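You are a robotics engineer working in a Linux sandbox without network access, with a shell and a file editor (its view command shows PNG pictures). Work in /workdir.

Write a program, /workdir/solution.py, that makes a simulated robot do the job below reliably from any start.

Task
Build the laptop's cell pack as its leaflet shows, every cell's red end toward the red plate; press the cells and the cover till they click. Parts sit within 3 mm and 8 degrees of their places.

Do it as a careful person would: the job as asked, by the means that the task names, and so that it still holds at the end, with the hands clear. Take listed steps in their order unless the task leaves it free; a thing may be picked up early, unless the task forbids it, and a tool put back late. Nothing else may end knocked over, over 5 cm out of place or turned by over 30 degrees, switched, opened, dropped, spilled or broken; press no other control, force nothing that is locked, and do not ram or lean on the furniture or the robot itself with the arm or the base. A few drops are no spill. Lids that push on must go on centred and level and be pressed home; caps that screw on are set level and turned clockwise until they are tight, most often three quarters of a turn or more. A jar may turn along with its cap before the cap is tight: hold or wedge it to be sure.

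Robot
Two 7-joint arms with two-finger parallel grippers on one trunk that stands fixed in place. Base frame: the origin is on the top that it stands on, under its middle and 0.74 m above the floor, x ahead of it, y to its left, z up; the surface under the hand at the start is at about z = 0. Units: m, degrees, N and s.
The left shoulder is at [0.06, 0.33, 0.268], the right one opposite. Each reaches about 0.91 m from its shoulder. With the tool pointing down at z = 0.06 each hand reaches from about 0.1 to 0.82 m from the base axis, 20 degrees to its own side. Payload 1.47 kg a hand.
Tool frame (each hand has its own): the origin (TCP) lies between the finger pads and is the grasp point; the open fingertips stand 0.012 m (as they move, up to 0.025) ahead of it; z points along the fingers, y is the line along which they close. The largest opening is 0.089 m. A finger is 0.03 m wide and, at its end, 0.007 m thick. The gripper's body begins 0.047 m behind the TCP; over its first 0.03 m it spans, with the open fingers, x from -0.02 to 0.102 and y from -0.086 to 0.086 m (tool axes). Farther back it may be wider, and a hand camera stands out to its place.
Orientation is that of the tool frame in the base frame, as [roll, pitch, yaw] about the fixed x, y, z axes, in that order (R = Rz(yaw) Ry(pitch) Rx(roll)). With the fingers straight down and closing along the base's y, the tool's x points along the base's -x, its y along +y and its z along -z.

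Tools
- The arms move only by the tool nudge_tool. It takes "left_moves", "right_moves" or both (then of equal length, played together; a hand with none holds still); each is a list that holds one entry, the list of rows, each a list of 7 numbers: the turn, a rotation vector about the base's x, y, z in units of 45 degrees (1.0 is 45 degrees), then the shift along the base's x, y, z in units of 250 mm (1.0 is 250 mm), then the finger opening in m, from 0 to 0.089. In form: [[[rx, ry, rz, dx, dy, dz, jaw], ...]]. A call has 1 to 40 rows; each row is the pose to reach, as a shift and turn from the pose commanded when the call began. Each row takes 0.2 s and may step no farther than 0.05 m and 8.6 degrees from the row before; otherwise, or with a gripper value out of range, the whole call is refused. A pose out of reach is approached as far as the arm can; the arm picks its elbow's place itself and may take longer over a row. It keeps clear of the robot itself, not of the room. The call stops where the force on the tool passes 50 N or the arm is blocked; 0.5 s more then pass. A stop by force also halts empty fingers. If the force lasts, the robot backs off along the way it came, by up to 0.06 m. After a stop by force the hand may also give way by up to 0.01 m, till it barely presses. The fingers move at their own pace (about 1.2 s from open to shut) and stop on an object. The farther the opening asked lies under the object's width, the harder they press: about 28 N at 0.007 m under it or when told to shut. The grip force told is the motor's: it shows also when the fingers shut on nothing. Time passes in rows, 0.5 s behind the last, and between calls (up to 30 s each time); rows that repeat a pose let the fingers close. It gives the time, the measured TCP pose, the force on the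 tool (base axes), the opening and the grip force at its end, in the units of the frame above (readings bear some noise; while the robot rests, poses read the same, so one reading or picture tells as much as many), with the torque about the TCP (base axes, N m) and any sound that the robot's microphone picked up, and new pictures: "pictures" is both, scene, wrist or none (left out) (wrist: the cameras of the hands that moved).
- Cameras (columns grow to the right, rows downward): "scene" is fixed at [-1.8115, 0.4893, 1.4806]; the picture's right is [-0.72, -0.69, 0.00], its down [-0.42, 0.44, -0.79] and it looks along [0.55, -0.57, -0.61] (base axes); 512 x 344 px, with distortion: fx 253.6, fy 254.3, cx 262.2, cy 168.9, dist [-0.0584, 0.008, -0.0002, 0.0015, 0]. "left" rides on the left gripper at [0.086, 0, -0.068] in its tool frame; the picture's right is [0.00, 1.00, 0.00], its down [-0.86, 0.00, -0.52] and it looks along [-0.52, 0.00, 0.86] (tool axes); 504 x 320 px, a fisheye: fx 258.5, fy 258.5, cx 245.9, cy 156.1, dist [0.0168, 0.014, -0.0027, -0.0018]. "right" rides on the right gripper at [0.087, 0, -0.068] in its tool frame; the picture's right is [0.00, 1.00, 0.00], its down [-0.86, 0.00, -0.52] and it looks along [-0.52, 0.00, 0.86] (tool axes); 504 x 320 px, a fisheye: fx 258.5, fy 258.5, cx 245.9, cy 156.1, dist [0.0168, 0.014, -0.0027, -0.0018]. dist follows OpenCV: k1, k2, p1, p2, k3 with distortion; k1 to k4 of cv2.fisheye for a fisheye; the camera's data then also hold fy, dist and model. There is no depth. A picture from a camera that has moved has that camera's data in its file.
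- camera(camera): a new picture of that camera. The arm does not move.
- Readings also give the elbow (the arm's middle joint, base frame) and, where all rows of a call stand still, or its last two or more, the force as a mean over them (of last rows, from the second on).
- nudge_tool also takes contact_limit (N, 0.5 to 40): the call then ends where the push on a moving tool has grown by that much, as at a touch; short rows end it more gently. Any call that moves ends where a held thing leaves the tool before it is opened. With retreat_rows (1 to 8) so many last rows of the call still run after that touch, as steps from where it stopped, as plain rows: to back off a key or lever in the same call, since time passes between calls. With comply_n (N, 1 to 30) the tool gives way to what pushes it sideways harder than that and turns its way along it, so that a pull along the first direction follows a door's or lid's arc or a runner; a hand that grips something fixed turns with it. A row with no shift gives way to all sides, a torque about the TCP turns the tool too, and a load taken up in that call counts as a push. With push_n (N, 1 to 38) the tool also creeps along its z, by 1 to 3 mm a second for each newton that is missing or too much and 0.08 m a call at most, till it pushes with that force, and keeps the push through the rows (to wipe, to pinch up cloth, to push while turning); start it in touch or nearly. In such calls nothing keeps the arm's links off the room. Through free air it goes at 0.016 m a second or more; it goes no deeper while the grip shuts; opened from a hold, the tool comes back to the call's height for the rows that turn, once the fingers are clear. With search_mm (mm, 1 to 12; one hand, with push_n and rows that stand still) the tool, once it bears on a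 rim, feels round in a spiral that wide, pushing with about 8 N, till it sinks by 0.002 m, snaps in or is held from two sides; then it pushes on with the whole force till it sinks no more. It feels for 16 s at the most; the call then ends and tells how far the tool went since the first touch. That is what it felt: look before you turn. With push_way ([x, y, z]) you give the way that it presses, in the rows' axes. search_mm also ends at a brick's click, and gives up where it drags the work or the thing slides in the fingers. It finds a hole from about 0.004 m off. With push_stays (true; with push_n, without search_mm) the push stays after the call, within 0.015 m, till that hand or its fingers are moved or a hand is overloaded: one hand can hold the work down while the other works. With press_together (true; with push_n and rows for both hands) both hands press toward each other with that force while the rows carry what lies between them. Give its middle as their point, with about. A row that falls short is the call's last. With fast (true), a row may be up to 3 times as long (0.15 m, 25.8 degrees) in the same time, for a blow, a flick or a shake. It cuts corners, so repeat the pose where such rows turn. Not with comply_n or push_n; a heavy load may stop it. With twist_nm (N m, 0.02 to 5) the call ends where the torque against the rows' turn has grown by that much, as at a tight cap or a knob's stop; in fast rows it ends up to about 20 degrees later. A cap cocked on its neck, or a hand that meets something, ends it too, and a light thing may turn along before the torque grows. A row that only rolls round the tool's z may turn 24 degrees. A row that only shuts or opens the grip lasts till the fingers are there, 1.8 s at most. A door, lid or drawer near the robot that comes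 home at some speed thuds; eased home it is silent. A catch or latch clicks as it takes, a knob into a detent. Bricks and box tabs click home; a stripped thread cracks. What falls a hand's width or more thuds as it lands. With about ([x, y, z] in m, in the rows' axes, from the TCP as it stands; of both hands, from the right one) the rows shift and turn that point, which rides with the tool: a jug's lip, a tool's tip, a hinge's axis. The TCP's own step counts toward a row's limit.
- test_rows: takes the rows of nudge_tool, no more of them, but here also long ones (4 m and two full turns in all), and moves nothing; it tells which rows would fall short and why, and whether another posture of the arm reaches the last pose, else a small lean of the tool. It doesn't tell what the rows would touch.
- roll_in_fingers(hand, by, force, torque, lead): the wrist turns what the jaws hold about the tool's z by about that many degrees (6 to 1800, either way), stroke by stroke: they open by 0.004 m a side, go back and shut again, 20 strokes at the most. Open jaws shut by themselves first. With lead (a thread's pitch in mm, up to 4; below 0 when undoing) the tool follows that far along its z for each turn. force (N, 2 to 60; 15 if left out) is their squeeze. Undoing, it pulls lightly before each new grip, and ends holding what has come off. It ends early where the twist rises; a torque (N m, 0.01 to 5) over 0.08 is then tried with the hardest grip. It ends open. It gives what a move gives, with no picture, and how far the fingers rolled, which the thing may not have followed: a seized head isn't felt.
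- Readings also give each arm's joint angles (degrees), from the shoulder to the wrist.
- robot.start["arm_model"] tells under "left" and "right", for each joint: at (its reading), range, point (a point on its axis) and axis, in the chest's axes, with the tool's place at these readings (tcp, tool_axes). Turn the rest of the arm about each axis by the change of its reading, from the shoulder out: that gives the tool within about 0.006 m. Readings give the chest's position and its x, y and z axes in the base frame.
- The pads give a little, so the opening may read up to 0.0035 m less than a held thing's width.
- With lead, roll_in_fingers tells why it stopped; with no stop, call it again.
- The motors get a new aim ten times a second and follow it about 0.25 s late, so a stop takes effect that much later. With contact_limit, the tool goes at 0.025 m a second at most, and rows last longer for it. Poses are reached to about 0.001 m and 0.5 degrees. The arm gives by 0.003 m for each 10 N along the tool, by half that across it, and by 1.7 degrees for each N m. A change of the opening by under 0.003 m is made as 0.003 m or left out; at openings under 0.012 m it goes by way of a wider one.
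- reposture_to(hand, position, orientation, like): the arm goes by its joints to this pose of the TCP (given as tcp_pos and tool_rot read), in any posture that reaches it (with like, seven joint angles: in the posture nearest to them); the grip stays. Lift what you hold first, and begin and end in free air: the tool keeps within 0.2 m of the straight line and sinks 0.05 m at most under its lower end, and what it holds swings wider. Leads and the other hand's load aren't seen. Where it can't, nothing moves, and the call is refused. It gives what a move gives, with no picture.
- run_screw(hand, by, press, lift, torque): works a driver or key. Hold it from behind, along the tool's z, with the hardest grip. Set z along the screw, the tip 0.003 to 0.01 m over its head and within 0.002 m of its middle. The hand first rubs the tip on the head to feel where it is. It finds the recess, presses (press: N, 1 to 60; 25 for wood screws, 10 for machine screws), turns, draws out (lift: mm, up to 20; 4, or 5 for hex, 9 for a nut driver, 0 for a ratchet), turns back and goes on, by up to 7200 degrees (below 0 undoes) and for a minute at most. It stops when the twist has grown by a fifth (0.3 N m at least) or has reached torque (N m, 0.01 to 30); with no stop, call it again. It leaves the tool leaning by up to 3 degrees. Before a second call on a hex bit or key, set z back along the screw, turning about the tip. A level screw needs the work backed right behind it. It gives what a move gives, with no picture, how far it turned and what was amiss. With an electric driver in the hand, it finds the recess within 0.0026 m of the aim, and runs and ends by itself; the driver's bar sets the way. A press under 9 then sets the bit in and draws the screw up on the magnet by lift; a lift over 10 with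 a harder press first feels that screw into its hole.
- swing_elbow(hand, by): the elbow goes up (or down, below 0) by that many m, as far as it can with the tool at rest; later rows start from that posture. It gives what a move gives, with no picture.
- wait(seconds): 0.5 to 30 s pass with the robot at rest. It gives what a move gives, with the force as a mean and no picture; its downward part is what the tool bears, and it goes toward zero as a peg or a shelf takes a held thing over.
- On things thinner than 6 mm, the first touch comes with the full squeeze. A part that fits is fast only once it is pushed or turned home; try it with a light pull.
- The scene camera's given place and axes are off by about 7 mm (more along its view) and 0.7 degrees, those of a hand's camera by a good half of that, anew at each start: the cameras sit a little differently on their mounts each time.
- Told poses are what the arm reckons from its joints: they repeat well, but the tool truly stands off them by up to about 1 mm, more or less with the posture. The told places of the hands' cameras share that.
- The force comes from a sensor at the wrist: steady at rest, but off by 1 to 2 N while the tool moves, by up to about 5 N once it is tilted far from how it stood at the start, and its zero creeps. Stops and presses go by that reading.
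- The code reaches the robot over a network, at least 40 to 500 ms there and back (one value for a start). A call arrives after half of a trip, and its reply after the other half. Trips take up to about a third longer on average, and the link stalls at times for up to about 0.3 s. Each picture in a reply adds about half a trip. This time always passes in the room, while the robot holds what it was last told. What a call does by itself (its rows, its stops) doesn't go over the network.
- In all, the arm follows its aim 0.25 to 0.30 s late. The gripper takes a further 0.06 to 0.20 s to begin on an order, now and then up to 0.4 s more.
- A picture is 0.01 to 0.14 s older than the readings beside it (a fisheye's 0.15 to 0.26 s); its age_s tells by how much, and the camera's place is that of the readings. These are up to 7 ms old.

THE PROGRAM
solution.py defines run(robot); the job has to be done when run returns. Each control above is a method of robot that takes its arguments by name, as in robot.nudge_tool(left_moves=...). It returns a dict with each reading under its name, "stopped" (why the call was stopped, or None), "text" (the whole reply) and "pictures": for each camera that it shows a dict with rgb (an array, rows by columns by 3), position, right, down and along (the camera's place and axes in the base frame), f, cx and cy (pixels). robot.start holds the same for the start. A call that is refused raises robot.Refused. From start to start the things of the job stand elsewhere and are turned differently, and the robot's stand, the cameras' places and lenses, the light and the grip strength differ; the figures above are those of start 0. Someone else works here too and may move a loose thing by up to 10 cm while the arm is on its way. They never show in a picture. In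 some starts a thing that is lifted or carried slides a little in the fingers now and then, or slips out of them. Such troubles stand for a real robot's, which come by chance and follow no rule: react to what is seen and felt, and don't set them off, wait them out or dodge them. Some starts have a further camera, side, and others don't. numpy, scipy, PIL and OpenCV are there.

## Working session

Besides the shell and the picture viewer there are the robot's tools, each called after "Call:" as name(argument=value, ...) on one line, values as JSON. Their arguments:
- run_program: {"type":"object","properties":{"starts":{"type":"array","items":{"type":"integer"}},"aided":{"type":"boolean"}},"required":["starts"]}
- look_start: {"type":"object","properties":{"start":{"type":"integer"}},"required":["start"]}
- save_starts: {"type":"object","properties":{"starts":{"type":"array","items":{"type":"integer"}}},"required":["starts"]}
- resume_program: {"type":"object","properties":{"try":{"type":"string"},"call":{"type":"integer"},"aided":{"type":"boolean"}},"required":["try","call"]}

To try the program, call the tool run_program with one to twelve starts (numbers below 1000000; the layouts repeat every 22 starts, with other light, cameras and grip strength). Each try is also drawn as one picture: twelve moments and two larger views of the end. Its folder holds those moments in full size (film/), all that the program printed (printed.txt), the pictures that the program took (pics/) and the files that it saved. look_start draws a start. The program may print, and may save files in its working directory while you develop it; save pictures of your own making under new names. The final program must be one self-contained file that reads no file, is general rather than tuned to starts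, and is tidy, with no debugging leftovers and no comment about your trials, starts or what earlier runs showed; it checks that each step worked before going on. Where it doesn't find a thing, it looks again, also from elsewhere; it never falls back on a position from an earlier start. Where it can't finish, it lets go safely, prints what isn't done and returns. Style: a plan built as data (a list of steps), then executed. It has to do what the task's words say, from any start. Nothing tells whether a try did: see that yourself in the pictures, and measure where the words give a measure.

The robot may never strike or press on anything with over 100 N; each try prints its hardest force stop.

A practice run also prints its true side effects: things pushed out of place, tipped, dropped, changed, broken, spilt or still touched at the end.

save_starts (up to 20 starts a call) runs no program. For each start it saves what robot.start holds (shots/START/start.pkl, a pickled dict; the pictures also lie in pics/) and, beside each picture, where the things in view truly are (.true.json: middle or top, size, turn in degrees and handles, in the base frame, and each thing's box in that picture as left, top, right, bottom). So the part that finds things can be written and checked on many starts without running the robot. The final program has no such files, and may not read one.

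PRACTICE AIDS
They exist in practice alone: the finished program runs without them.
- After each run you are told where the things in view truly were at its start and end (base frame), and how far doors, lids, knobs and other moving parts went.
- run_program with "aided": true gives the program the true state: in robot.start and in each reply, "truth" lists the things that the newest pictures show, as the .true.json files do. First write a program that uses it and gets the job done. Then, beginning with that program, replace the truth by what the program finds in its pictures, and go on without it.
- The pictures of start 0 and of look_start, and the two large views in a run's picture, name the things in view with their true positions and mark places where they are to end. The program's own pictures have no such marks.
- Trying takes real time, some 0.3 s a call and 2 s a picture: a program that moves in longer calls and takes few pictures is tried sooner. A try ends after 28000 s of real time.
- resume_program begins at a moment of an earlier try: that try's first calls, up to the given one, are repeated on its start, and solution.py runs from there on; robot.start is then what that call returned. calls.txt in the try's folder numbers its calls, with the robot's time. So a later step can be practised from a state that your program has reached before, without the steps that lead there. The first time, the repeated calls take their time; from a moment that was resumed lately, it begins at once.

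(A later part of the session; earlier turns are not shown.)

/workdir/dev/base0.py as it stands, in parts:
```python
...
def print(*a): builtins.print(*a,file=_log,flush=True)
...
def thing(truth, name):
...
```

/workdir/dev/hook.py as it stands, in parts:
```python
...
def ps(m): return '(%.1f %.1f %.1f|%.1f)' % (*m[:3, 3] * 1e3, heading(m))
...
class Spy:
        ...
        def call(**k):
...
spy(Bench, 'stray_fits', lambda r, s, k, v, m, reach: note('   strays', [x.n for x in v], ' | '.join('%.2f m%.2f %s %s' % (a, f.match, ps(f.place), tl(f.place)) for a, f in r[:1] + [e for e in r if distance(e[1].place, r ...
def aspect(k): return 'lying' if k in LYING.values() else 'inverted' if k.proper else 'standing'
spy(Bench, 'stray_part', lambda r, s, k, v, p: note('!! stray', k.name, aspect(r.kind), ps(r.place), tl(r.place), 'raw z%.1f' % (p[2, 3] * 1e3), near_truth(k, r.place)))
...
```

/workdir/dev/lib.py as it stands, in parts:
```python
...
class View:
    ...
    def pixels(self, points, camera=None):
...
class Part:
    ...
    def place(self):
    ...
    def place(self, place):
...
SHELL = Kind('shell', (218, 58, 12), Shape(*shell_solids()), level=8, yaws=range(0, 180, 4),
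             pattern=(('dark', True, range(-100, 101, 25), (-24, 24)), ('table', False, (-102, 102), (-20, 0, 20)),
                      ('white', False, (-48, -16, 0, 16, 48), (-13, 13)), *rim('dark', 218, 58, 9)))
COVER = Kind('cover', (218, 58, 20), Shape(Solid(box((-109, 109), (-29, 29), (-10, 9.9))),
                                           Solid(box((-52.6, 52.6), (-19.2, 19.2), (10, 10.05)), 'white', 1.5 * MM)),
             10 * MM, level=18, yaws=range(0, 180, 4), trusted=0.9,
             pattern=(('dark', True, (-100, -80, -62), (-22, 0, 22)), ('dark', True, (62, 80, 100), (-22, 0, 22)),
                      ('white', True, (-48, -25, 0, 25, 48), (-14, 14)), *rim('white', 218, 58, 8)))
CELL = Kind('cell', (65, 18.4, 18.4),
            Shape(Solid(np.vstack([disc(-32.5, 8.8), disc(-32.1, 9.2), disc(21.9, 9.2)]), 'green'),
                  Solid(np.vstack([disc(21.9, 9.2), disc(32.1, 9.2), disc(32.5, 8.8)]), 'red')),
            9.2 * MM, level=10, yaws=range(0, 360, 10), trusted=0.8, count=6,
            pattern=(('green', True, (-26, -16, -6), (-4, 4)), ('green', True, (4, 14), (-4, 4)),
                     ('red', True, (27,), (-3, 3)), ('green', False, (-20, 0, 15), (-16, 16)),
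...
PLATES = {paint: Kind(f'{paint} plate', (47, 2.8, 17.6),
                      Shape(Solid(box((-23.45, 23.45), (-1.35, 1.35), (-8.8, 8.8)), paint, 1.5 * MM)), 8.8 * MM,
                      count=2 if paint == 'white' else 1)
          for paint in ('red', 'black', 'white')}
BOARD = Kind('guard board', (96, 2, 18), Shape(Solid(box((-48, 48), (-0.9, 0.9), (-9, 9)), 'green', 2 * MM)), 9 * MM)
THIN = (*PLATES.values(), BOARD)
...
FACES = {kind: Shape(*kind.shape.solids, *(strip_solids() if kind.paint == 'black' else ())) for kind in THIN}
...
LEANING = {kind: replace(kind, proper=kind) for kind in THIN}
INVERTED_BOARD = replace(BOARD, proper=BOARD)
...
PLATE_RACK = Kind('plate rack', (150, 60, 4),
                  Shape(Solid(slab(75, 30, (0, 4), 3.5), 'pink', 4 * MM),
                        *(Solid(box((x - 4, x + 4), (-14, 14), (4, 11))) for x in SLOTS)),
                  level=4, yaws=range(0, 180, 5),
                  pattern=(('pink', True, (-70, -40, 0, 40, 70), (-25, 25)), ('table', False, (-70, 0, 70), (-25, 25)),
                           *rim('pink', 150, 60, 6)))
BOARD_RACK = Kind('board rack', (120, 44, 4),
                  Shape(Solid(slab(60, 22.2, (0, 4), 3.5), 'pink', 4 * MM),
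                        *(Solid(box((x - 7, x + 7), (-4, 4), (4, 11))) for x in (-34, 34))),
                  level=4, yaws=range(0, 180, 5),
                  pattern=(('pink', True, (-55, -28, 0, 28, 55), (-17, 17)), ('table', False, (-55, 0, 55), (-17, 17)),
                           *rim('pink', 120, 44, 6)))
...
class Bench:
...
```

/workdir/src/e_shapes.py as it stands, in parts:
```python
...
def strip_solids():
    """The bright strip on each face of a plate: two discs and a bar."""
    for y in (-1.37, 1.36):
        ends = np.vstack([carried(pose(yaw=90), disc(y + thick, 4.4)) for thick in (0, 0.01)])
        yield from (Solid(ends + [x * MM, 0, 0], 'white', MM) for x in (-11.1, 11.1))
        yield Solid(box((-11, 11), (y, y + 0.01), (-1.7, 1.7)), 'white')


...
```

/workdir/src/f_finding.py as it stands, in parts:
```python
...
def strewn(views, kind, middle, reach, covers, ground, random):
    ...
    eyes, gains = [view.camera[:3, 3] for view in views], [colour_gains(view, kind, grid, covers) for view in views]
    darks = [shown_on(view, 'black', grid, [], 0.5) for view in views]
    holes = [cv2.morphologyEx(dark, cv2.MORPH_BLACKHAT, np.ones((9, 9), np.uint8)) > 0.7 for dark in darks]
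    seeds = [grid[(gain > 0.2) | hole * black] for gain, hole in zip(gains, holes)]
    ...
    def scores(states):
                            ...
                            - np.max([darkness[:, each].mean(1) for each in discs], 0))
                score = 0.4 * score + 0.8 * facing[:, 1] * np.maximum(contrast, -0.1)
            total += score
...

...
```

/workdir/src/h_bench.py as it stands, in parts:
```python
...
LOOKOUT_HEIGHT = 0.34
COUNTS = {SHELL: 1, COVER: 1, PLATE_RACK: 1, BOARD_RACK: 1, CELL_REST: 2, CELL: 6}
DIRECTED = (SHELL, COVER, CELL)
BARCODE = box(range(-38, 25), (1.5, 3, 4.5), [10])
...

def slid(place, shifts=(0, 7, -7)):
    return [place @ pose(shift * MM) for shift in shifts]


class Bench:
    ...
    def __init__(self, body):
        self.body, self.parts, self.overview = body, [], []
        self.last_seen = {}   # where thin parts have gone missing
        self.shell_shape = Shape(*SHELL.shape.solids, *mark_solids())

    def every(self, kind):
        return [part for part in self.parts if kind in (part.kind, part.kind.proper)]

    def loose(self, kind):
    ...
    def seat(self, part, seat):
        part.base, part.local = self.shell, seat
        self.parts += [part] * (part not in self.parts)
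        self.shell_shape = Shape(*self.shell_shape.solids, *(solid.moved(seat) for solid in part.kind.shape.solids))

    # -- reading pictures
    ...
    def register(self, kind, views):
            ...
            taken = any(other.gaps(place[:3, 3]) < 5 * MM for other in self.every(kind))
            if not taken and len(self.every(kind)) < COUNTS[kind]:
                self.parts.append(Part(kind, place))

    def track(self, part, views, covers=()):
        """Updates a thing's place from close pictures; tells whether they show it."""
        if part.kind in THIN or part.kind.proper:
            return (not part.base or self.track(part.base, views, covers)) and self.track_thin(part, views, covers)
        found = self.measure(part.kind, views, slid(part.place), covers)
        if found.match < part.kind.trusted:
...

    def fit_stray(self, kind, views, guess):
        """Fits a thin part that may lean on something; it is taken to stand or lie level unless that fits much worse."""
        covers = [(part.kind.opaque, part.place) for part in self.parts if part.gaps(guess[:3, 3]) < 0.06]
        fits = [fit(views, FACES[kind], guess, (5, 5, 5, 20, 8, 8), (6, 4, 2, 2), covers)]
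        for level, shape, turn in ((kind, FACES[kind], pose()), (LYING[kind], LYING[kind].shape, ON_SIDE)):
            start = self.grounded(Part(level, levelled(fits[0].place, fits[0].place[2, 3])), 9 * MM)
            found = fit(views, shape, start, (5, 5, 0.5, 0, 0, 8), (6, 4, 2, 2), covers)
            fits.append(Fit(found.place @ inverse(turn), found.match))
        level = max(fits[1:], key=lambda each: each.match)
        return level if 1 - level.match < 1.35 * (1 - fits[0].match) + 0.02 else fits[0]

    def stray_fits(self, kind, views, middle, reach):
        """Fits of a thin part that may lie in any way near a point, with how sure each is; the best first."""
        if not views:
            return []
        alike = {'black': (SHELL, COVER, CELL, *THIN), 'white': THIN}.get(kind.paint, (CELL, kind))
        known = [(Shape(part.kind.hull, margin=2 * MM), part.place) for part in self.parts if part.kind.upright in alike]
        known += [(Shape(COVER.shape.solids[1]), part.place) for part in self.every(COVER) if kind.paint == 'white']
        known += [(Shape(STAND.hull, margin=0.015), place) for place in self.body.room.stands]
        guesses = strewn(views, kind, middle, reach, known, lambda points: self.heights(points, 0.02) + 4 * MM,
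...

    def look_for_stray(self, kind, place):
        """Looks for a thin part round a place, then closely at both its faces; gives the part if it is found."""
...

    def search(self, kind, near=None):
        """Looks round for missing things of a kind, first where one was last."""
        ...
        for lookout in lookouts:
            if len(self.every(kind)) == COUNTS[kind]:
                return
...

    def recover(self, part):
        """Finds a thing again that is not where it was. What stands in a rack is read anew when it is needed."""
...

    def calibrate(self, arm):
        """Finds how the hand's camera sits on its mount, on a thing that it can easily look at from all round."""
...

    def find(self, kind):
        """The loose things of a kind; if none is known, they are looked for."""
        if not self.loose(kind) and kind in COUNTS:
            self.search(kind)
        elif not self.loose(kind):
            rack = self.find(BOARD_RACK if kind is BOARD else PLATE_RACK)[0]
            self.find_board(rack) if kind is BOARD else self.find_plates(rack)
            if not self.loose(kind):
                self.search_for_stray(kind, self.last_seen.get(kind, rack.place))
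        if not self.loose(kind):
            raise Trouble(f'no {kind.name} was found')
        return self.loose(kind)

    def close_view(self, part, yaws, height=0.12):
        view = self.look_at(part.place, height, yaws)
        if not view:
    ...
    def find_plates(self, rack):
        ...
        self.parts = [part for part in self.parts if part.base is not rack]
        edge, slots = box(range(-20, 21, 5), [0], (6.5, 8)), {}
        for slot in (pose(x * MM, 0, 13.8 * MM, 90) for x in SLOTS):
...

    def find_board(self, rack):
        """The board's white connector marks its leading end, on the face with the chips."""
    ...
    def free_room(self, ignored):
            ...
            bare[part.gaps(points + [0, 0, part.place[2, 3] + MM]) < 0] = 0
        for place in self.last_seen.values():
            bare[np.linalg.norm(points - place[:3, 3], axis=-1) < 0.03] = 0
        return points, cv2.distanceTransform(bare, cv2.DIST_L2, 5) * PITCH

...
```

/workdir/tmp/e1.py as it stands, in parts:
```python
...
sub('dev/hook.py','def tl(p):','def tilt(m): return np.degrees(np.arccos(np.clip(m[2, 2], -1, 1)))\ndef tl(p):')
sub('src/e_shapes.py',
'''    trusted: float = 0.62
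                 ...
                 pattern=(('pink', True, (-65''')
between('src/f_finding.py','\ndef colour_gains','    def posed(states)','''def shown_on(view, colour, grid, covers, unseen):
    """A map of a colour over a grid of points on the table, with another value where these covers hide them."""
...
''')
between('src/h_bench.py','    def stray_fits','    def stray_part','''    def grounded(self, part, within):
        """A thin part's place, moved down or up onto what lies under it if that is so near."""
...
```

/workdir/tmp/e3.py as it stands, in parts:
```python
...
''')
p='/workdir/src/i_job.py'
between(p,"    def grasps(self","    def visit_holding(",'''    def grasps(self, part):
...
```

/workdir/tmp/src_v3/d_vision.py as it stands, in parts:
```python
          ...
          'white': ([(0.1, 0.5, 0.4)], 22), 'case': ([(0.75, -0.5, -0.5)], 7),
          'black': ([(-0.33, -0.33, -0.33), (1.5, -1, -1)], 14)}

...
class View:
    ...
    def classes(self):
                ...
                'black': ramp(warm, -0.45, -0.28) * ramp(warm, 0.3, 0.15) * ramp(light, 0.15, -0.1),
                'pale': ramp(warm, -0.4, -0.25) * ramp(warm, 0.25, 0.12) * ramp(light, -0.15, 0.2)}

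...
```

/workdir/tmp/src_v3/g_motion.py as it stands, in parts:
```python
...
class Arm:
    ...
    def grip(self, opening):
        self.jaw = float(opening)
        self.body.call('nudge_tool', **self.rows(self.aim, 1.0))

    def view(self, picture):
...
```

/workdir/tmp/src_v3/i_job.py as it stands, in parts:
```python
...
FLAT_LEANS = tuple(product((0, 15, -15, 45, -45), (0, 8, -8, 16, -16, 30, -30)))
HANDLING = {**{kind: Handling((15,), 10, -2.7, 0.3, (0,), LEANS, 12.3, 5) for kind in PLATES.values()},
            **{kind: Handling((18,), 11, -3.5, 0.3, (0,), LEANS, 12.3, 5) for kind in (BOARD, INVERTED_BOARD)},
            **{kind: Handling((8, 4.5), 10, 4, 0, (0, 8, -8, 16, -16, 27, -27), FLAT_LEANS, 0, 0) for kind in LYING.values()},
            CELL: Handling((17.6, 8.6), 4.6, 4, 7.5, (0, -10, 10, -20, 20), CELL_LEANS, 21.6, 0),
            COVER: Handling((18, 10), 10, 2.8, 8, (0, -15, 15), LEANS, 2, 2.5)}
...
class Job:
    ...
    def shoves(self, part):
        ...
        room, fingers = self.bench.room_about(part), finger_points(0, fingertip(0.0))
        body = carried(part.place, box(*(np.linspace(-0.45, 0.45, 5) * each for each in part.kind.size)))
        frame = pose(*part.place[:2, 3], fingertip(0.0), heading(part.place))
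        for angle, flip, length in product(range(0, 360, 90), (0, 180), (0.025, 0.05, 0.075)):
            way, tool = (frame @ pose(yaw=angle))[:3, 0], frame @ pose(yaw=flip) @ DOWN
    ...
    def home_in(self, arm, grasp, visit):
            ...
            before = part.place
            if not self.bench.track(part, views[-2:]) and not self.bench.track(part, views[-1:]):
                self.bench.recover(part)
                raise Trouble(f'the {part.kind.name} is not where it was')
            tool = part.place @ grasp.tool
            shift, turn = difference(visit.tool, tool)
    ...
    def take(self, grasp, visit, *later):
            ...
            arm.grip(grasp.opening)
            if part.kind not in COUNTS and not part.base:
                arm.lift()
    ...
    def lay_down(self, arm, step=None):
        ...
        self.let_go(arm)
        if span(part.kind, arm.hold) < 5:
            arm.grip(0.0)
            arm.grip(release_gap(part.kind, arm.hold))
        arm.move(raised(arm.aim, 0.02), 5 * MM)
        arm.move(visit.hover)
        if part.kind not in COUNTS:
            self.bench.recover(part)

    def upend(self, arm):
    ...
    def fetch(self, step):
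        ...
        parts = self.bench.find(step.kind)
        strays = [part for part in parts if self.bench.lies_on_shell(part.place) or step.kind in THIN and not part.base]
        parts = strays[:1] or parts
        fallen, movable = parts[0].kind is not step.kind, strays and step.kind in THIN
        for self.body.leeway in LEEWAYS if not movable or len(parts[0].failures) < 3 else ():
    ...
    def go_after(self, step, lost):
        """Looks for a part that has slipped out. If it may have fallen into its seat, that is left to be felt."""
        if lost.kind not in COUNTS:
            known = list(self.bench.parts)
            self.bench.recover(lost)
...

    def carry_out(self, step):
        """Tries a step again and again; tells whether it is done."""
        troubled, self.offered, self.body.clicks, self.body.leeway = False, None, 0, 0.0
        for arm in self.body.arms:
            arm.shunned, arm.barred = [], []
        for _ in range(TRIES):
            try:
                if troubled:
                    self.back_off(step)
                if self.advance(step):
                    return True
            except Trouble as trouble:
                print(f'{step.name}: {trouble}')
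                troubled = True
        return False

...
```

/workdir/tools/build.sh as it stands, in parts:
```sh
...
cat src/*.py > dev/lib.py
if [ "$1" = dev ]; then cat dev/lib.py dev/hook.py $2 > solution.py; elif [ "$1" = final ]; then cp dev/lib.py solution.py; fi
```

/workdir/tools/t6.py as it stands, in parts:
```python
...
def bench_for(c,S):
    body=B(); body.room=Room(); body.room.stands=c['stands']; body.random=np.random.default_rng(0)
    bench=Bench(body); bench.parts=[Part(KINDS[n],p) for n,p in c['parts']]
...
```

```bash
cd /workdir && cat > tools/t7.py <<'E'
from t6 import *
want=[tuple(a.split(':')) for a in sys.argv[1:]]
ims=[]
for r,i,c,S in calls(sorted({w[0] for w in want})):
    if (r[:3]+'_start'+r[9:],str(i)) not in want: continue
    bench,views=bench_for(c,S); k=KINDS[c['kind']]; t=truth(c,S,bench)
    fits=bench.stray_fits(k,views,c['middle'],c['reach'])
    f=fits[0][1] if fits else None
    for v in (views+[None]*5)[:5]:
        if v is None: ims.append(np.zeros((10,10,3),np.uint8)); continue
        at=np.array(t['centre']) if t and np.linalg.norm(t['centre']-c['middle'])<c['reach']+.02 else f.place[:3,3]
        im=draw(v,[(FACES[k],f.place,[])] if f else [],3,rot=False); p=v.pixels(at[None])[0]
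        ims.append(label(cv2.getRectSubPix(im,(300,220),tuple(float(x) for x in p*3))[::-1,::-1],f"{r[:3]} {r[9:]} {i}"))
grid(ims,5)
E
cd tools && python3 t7.py 034_start18:80 034_start21:51 037_start21:85 037_start19:55 037_start20:70 037_start19:61
```

```text
(no output)
```

View /workdir/tmp/m.png

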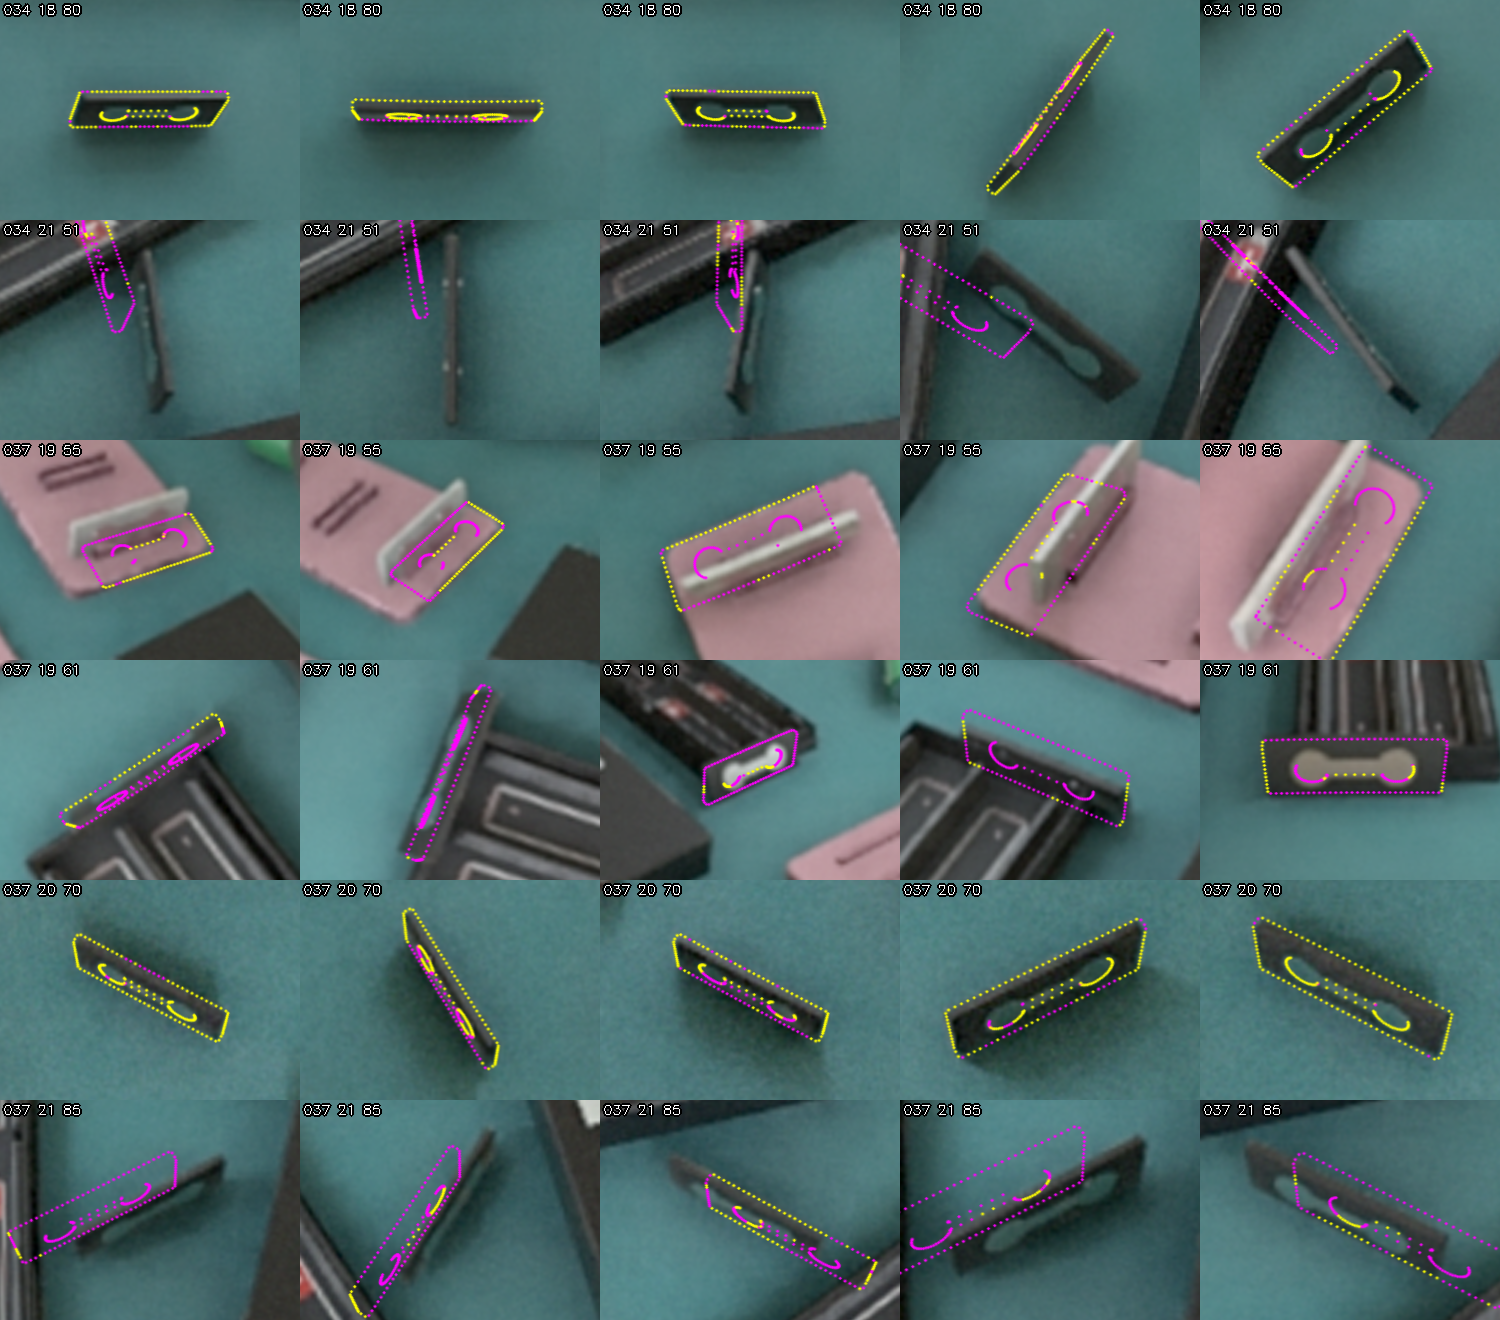

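```bash
cd /workdir && cat > tmp/e2.py <<'E'
import sys; sys.path.insert(0,'tools')
from ed import *
sub('src/d_vision.py',"""          'black': ([(-0.33, -0.33, -0.33), (1.5, -1, -1)], 14)}""","""          'black': ([(-0.33, -0.33, -0.33), (1.5, -1, -1)], 14),
          'front strip': ([(0.1, 0.5, 0.4)], 18), 'rear strip': ([(0.1, 0.5, 0.4)], 18)}""",
"""                'pale': ramp(warm, -0.4, -0.25) * ramp(warm, 0.25, 0.12) * ramp(light, -0.15, 0.2)}""",
"""                'pale': ramp(warm, -0.4, -0.25) * ramp(warm, 0.25, 0.12) * ramp(light, -0.15, 0.2),
                'dim': ramp(light, 0.05, -0.6)}""")
sub('src/e_shapes.py',"    for y in (-1.37, 1.36):","    for y, paint in ((-1.37, 'front strip'), (1.36, 'rear strip')):",
"0, 0], 'white', MM)","0, 0], paint, 1.5 * MM)","(-1.7, 1.7)), 'white')","(-1.7, 1.7)), paint)")
sub('src/f_finding.py',"shown_on(view, 'black', grid, [], 0.5)","shown_on(view, 'dim', grid, [], 0.5)",
"np.ones((9, 9), np.uint8)) > 0.7","np.ones((9, 9), np.uint8)) > 0.35",
"score = 0.4 * score + 0.8 * facing[:, 1] * np.maximum(contrast, -0.1)","score = 0.6 * score + facing[:, 1] * np.maximum(contrast, -0.05)")
between('src/h_bench.py','    def fit_stray','    def stray_fits','''    def fit_stray(self, kind, views, guess):
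        """Fits a thin part that stands or lies level, or leans on something if that fits better."""
        covers = [(part.kind.opaque, part.place) for part in self.parts if part.gaps(guess[:3, 3]) < 0.06]

        def fitted(shape, start, slack, turn):
            found = fit(views, shape, start, slack, (6, 4, 2, 2), covers)
            whole = fit(views, shape, found.place, np.full(6, 0.01), (2,))
            return Fit(found.place @ inverse(turn), np.sqrt(found.match * whole.match))

        free = fitted(FACES[kind], guess, (5, 5, 5, 20, 8, 8), pose())
        level = max((fitted(shape, self.grounded(Part(each, levelled(free.place, free.place[2, 3])), 9 * MM),
                            (5, 5, 0.5, 0, 0, 8), turn)
                     for each, shape, turn in ((kind, FACES[kind], pose()), (LYING[kind], LYING[kind].shape, ON_SIDE))),
                    key=lambda each: each.match)
        body = carried(free.place, filling(kind))
        propped = self.heights(body, 5 * MM).max() > body[:, 2].min() + MM
        return free if free.match > level.match + (0.04 if propped else 0.15) else level

''')
sub('src/h_bench.py','''def slid(place''','''def filling(kind):
    """Points throughout a thing."""
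    return box(*(np.linspace(-0.45, 0.45, 5) * each for each in kind.size))


def slid(place''')
sub('src/i_job.py',"body = carried(part.place, box(*(np.linspace(-0.45, 0.45, 5) * each for each in part.kind.size)))","body = carried(part.place, filling(part.kind))")
E
python3 tmp/e2.py && tools/build.sh && cd tools && (python3 t6.py 034 '' close > ../tmp/a.txt & python3 t6.py 037 '' close > ../tmp/b.txt; wait); cat ../tmp/a.txt ../tmp/b.txt > ../tmp/t6_new.txt; python3 t6s.py ../tmp/t6_new.txt; grep 'black z[89]' ../tmp/t6_new.txt
```

```text
161 fine of 186
034 18 47 red p -  bad 0.49 m0.90
034 18 80 black z9 t0 GOOD 0.27 m0.75 e1.9 t0
034 18 116 white -  bad 0.19 m0.38
034 18 118 white -  bad 0.16 m0.30
034 18 143 white z4 t75 GOOD 0.24 m0.70 e0.1 t90
034 18 154 white z4 t75 GOOD 0.28 m0.83 e1.5 t90
034 18 165 white z2 t90 GOOD 0.35 m0.54 e2.2 t90
034 18 176 white z2 t90 GOOD 0.39 m0.74 e10.1 t69
034 19 51 black z9 t0 GOOD 0.21 m0.65 e1.1 t0 NOTFIRST bad 0.24 m0.51
034 19 102 guard z14 t0 GOOD 0.22 m0.76 e1.6 t0
034 19 218 guard z9 t0 GOOD 0.33 m0.55 e2.0 t0
034 21 51 black z9 t0 GOOD 0.21 m0.62 e0.6 t0
037 18 96 white -  bad 0.27 m0.48
037 18 102 white -  bad 0.29 m0.40
037 18 113 white -  bad 0.12 m0.26
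037 19 53 black -  bad 0.17 m0.34
037 19 55 black -  bad 0.23 m0.56
037 19 86 black -  bad 0.15 m0.47
037 19 90 black -  bad 0.24 m0.55
037 20 70 black -  bad 0.36 m0.80
037 21 51 black -  bad 0.16 m0.39
037 21 224 guard -  bad 0.13 m0.33
037 21 226 guard -  bad 0.15 m0.35
037 21 234 guard -  bad 0.13 m0.35
037 21 236 guard -  bad 0.14 m0.35
034 18 80 black z9 t0 GOOD 0.27 m0.75 e1.9 t0 
034 19 51 black z9 t0 GOOD 0.21 m0.65 e1.1 t0 NOTFIRST bad 0.24 m0.51
034 21 51 black z9 t0 GOOD 0.21 m0.62 e0.6 t0 
037 18 67 black z9 t0 GOOD 0.36 m0.76 e0.4 t0 
037 19 61 black z8 t24 GOOD 0.38 m0.58 e1.6 t27 bad 0.14 m0.40
037 21 79 black z9 t0 GOOD 0.33 m0.78 e1.3 t0 bad 0.08 m0.20
037 21 85 black z9 t0 GOOD 0.33 m0.78 e1.2 t0 
```

```bash
cd /workdir/tools && python3 t7.py 034_start19:51 037_start19:55 037_start19:90 034_start18:154 034_start18:176 037_start18:96
```

```text
(no output)
```

View /workdir/tmp/m.png

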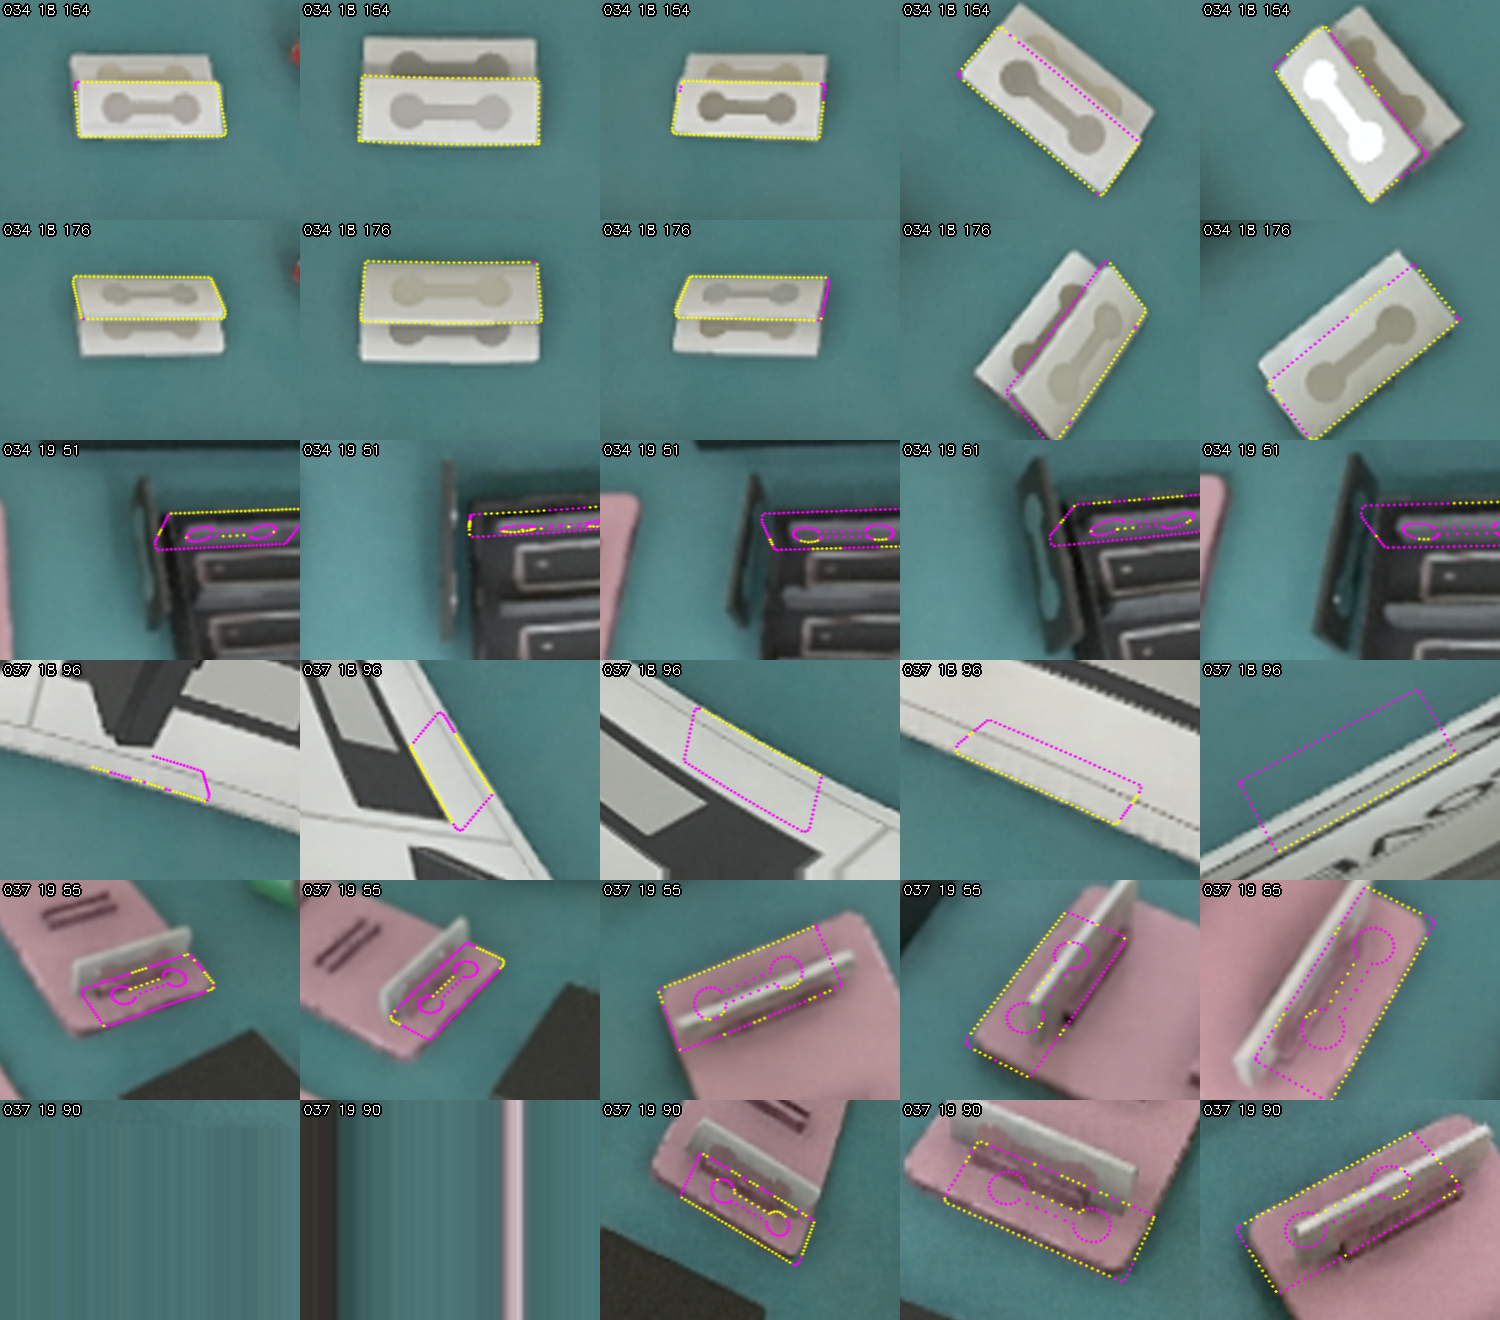

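```bash
cd /workdir && cat > tmp/e3.py <<'E'
import sys; sys.path.insert(0,'tools')
from ed import *
between('src/h_bench.py','    def fit_stray','    def stray_fits','''    def fit_stray(self, kind, views, guess):
        """Fits a thin part that stands or lies level, or leans on something if that fits better."""
        covers = [(part.kind.opaque, part.place) for part in self.parts if part.gaps(guess[:3, 3]) < 0.06]

        def fitted(shape, start, slack, turn):
            """The fit's merit, which allows for what is hidden, and the fit. It counts less if it is inside a thing."""
            found = fit(views, shape, start, slack, (6, 4, 2, 2), covers)
            whole = fit(views, shape, found.place, np.full(6, 0.01), (2,))
            place = found.place @ inverse(turn)
            body = carried(place, filling(kind))
            inside = (body[:, 2] < self.heights(body, -MM) - MM) | (self.body.room.gaps(body, 0.0) < -0.008)
            possible = ramp(inside.mean(), 0.45, 0.15)
            return possible * np.sqrt(found.match * whole.match), Fit(place, possible * whole.match)

        merit, free = fitted(FACES[kind], guess, (5, 5, 5, 20, 8, 8), pose())
        body, level = carried(free.place, filling(kind)), levelled(free.place, free.place[2, 3])
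        propped = self.heights(body, 5 * MM).max() > body[:, 2].min() + MM
        fits = [fitted(shape, self.grounded(Part(each, level), 9 * MM), (5, 5, 0.5, 0, 0, 8), turn)
                for each, shape, turn in ((kind, FACES[kind], pose()), (LYING[kind], LYING[kind].shape, ON_SIDE))]
        return max(fits + [(merit - (0.04 if propped else 0.15), free)], key=lambda each: each[0])[1]

''')
sub('tools/t6.py',"body.room.stands=c['stands'];","body.room.stands=c['stands']; body.room.walls=np.array([2.,2.]);")
# ---- bookkeeping
sub('src/h_bench.py','''COUNTS = {SHELL: 1, COVER: 1, PLATE_RACK: 1, BOARD_RACK: 1, CELL_REST: 2, CELL: 6}
''','',
"        self.last_seen = {}   # where thin parts have gone missing\n","        self.lost = []   # thin parts that have gone missing, each where it was last\n",
'''        return [part for part in self.parts if kind in (part.kind, part.kind.proper)]
''','''        return [part for part in self.parts if part.kind.upright is kind]

    def missing(self, kind):
        """How many things of a kind there is no trace of."""
        return kind.count - sum(part.kind.upright is kind for part in self.parts + self.lost)
''',
'''        self.parts += [part] * (part not in self.parts)
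''','''        self.parts += [part] * (part not in self.parts)
        self.lost = [each for each in self.lost if each is not part]
''',
"if not taken and len(self.every(kind)) < COUNTS[kind]:","if not taken and self.missing(kind):",
'''        if part.kind in THIN or part.kind.proper:
            return (not part.base or self.track(part.base, views, covers)) and self.track_thin(part, views, covers)
''','''        if part.kind.thin:
            return self.track_thin(part, views, covers)
''',
"            if len(self.every(kind)) == COUNTS[kind]:","            if not self.missing(kind):",
'''        for place in self.last_seen.values():
            bare[np.linalg.norm(points - place[:3, 3], axis=-1) < 0.03] = 0
''','''        for part in self.lost:
            bare[np.linalg.norm(points - part.place[:3, 3], axis=-1) < 0.03] = 0
''')
between('src/h_bench.py','    def look_for_stray','    def search(self','''    def look_for_stray(self, lost, place):
        """Looks for a thin part round a place, then closely at both its faces; gives the part if it is found."""
        kind, tried, best = lost.kind.upright, [], (0.17, None, None)
        views = self.look_across(place, 0.14, (90, 0, 270))
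        for sure, guess in self.stray_fits(kind, views, place[:3, 3], 0.12):
            new = all(distance(guess.place, other) > 0.025 for other in tried)
            if new and sure > 0.08 and len(tried) < 3 and best[0] < 0.33:
                tried.append(guess.place)
                close = self.look_across(guess.place, 0.085)
                for sure, found in self.stray_fits(kind, views + close, guess.place[:3, 3], 0.025)[:1]:
                    if sure > best[0] and found.match > 0.45:
                        best = sure, found.place, close
        _, place, close = best
        if place is None:
            return None
        for other in self.parts:
            if close and not other.kind.thin and other.gaps(place[:3, 3]) < 0.05:
                self.track(other, close, [(kind.shape, place)])
        part = self.stray_part(kind, views + close, place)
        if part.kind is lost.kind and distance(part.place, lost.place) < 0.01:
            part.failures = lost.failures
        self.lost.remove(lost)
        self.parts.append(part)
        return part

    def search_for_stray(self, lost):
        spots = [pose(x, y) for x in (0.13, 0.3, 0.47) for y in np.arange(-0.55, 0.8, 0.18)]
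        spots = sorted(spots, key=lambda spot: distance(spot, lost.place))[:10]
        turn = pose(yaw=self.body.random.uniform(30, 60))
        return any(self.look_for_stray(lost, spot @ turn) for spot in [levelled(lost.place, 0.0)] + spots)

''')
between('src/h_bench.py','    def recover(self','    def calibrate(self','''    def recover(self, lost):
        """Finds a thing again that is not where it was; a thin one is given as a new part, if it is found.
        What stands in a rack is read anew when it is needed."""
        kind = lost.kind
        self.parts = [each for each in self.parts if each is not lost and (each.base is not lost or kind is SHELL)]
        if kind.thin:
            lost.local, lost.base = lost.place, None
            self.lost += [lost] * (lost not in self.lost)
            return self.look_for_stray(lost, levelled(lost.place, 0.0))
        lost.failures.clear()
        known = list(self.parts)
        self.search(kind, lost.place)
        found = [each for each in self.parts if each not in known]
        if found:
            lost.place = found[0].place if kind in DIRECTED else turned_like(found[0].place, lost.place)
            self.parts.remove(found[0])
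        if found or kind is not CELL:
            self.parts.append(lost)
        return None

''')
between('src/h_bench.py','    def find(self','    def close_view','''    def find(self, kind):
        """The loose things of a kind. They are looked for if none is known, or if one has been lost."""
        if not self.loose(kind) and not kind.thin:
            self.search(kind)
        elif not self.loose(kind) and self.missing(kind):
            rack = self.find(BOARD_RACK if kind is BOARD else PLATE_RACK)[0]
            self.find_board(rack) if kind is BOARD else self.find_plates(rack)
            self.lost += [Part(kind, rack.place)] * (not self.loose(kind))
        for lost in [part for part in self.lost if part.kind.upright is kind]:
            self.search_for_stray(lost)
        if not self.loose(kind):
            raise Trouble(f'no {kind.name} was found', weight=10)
        return self.loose(kind)

''')
between('src/h_bench.py','''        edge, slots = box(range(-20''','    def find_board','''        edge, readings, slots = box(range(-20, 21, 5), [0], (6.5, 8)), [], {}
        for slot in (pose(x * MM, 0, 13.8 * MM, 90) for x in SLOTS):
            shares = {paint: np.nan_to_num(view.share(colour, carried(rack.place @ slot, edge)))
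                      for paint, colour in (('red', 'red'), ('black', 'dark'), ('white', 'white'))}
            shares['black'] -= shares['red']
            readings.append((max(shares.values()), max(shares, key=shares.get), slot))
        for share, paint, slot in sorted(readings, key=lambda reading: -reading[0]):
            if share > 0.35 and self.missing(PLATES[paint]):
                slots[paint] = slot[0, 3]
                self.parts.append(Part(PLATES[paint], slot, rack))
        if slots.get('red', 0) > slots.get('black', 0):
            for part in (part for part in self.parts if part.base is rack):
                part.local = part.local @ HALF_TURN

''')
sub('src/g_motion.py','''        self.body.call('nudge_tool', **self.rows(self.aim, 1.0))
''','''        if self.body.call('nudge_tool', **self.rows(self.aim, 1.0)):
            self.settle(self.tool)
''')
sub('src/i_job.py','''HANDLING = {**{kind: Handling((15,), 10, -2.7, 0.3, (0,), LEANS, 12.3, 5) for kind in PLATES.values()},
            **{kind: Handling((18,), 11, -3.5, 0.3, (0,), LEANS, 12.3, 5) for kind in (BOARD, INVERTED_BOARD)},
            **{kind: Handling((8, 4.5), 10, 4, 0, (0, 8, -8, 16, -16, 27, -27), FLAT_LEANS, 0, 0) for kind in LYING.values()},
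''','''FLAT_OFFSETS = (0, 8, -8, 16, -16, 27, -27)
HANDLING = {**dict.fromkeys(PLATES.values(), Handling((15,), 10, -2.7, 0.3, (0,), LEANS, 12.3, 5)),
            **dict.fromkeys((BOARD, INVERTED_BOARD), Handling((18,), 11, -3.5, 0.3, (0,), LEANS, 12.3, 5)),
            **dict.fromkeys(LEANING.values(), Handling((18,), 10, -2, 0.3, (0,), LEANS, 0, 0)),
            **dict.fromkeys(LYING.values(), Handling((8, 4.5), 10, 4, 0, FLAT_OFFSETS, FLAT_LEANS, 0, 0)),
''',
"(0.025, 0.05, 0.075)):","(0.025, 0.05, 0.075, 0.11, 0.15)):",
'''            if not self.bench.track(part, views[-2:]) and not self.bench.track(part, views[-1:]):
                self.bench.recover(part)
                raise Trouble(f'the {part.kind.name} is not where it was')
''','''            for each in filter(None, (part.base, part)):
                if not self.bench.track(each, views[-2:]) and not self.bench.track(each, views[-1:]):
                    self.bench.recover(each)
                    raise Trouble(f'the {each.kind.name} is not where it was')
''',
"            if part.kind not in COUNTS and not part.base:","            if part.kind.thin and not part.base:",
'''        if span(part.kind, arm.hold) < 5:
            arm.grip(0.0)
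            arm.grip(release_gap(part.kind, arm.hold))
''','',
'''        if part.kind not in COUNTS:
            self.bench.recover(part)
''','''        if part.kind.thin:
            self.bench.recover(part)
''',
"or step.kind in THIN and not part.base]","or step.kind.thin and not part.base]",
"strays and step.kind in THIN","strays and step.kind.thin",
'''        troubled, self.offered, self.body.clicks, self.body.leeway = False, None, 0, 0.0
''','''        tries, troubled = TRIES, False
        self.offered, self.body.clicks, self.body.leeway = None, 0, 0.0
''',
'''        for _ in range(TRIES):
            try:
                if troubled:
                    self.back_off(step)
                if self.advance(step):
                    return True
            except Trouble as trouble:
                print(f'{step.name}: {trouble}')
                troubled = True
''','''        while tries > 0:
            try:
                if troubled:
                    self.back_off(step)
                if self.advance(step):
                    return True
                tries -= 1
            except Trouble as trouble:
                print(f'{step.name}: {trouble}')
                tries, troubled = tries - trouble.weight, True
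''')
between('src/i_job.py','''        if lost.kind not in COUNTS:
            known''','    def carry_out','''        found = lost.kind.thin and self.bench.recover(lost)
        part, within = (found, 3 * MM) if found else (lost, 0.012)
        self.offered = next(((part, seating) for seating in step.seatings if part.kind is step.kind
                             and in_line(part.place, self.bench.shell.place @ seating, within)), None)
        if not self.offered and not lost.kind.thin:
            self.bench.recover(lost)

''')
sub('dev/hook.py',"'inverted' if k.proper else","'inverted' if k is INVERTED_BOARD else 'leaning' if k.proper else")
E
python3 tmp/e3.py && tools/build.sh && grep -n 'COUNTS\|last_seen' src/*.py dev/hook.py; cd tools && (python3 t6.py 034 '' close > ../tmp/a.txt & python3 t6.py 037 '' close > ../tmp/b.txt; wait); cat ../tmp/a.txt ../tmp/b.txt > ../tmp/t6_new.txt; python3 t6s.py ../tmp/t6_new.txt; grep 'black z[89]' ../tmp/t6_new.txt;  grep '037 18 .* guard' ../tmp/t6_new.txt | head -3
```

```text
161 fine of 186
034 18 47 red p -  bad 0.49 m0.90
034 18 80 black z9 t0 GOOD 0.27 m0.75 e1.9 t0
034 18 116 white -  bad 0.14 m0.28
034 18 118 white -  bad 0.13 m0.23
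034 18 143 white z4 t75 GOOD 0.24 m0.70 e0.1 t90
034 18 154 white z4 t75 GOOD 0.28 m0.83 e1.5 t90
034 18 165 white z2 t90 GOOD 0.35 m0.54 e2.2 t90
034 18 176 white z2 t90 GOOD 0.39 m0.74 e10.1 t69
034 19 51 black z9 t0 GOOD 0.21 m0.65 e1.1 t0 NOTFIRST bad 0.24 m0.49
034 19 102 guard z14 t0 GOOD 0.20 m0.68 e1.6 t0
034 19 218 guard z9 t0 GOOD 0.33 m0.55 e2.0 t0
034 21 51 black z9 t0 GOOD 0.21 m0.62 e0.6 t0
037 18 96 white -  bad 0.27 m0.48
037 18 102 white -  bad 0.22 m0.31
037 18 113 white -  bad 0.12 m0.26
037 19 53 black -  bad 0.17 m0.34
037 19 55 black -  bad 0.14 m0.35
037 19 61 black z8 t24 GOOD 0.36 m0.55 e1.6 t27 bad 0.13 m0.36
037 19 90 black -  bad 0.15 m0.35
037 20 70 black -  bad 0.36 m0.80
037 21 51 black -  bad 0.16 m0.38
037 21 224 guard -  bad 0.13 m0.35
037 21 226 guard -  bad 0.15 m0.35
037 21 234 guard -  bad 0.13 m0.35
037 21 236 guard -  bad 0.14 m0.35
034 18 80 black z9 t0 GOOD 0.27 m0.75 e1.9 t0 
034 19 51 black z9 t0 GOOD 0.21 m0.65 e1.1 t0 NOTFIRST bad 0.24 m0.49
034 21 51 black z9 t0 GOOD 0.21 m0.62 e0.6 t0 
037 18 67 black z9 t0 GOOD 0.36 m0.76 e0.4 t0 
037 19 61 black z8 t24 GOOD 0.36 m0.55 e1.6 t27 bad 0.13 m0.36
037 21 79 black z9 t0 GOOD 0.33 m0.78 e1.3 t0 bad 0.07 m0.17
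037 21 85 black z9 t0 GOOD 0.33 m0.78 e1.2 t0 
037 18 154 guard z1 t90 GOOD 0.37 m0.65 e1.3 t90 
037 18 159 guard z1 t90 GOOD 0.34 m0.64 e1.7 t90 
037 18 164 guard z1 t90 GOOD 0.36 m0.65 e1.4 t90 
```

```bash
cd /workdir/tools && cat > /tmp/q.py <<'E'
import sys; sys.path.insert(0,'/workdir/tools')
from t6 import *
for r,i,c,S in calls(['037_start18']):
    if i==96:
        bench,views=bench_for(c,S); print([ps(p) for p in c['stands']], c['middle'])
        f=bench.stray_fits(KINDS[c['kind']],views,c['middle'],c['reach'])[0][1]; print(ps(f.place))
        print([(t['name'],t.get('centre') or t.get('top'),t['yaw']) for v in views for t in v.s['truth'] if 'leaf' in t['name'] or 'stand' in t['name']][:3])
        ims=[]
        for v in [vw(S[k]) for k in (2,3,4,5,6,7)]+views[:3]:
            im=img(v)
            for p in c['stands']:
                for q in v.pixels(carried(p,box(np.linspace(-212,212,20),(0,195),[0]))): cv2.circle(im,tuple(int(x) for x in q),2,(0,0,255),-1)
            cv2.circle(im,tuple(int(x) for x in v.pixels(f.place[None,:3,3])[0]),4,(0,255,255),-1)
            ims.append(im[::-1,::-1])
        grid(ims,3); break
E
python3 /tmp/q.py
```

```text
[] [0.58 0.22 0.01]
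(579.4 205.0 3.7|-78.2)
[('battery leaflet', [0.641, 0.34, 0.133], -78.0), ('battery leaflet', [0.641, 0.34, 0.133], -78.0), ('battery leaflet', [0.641, 0.34, 0.133], -78.0)]
```

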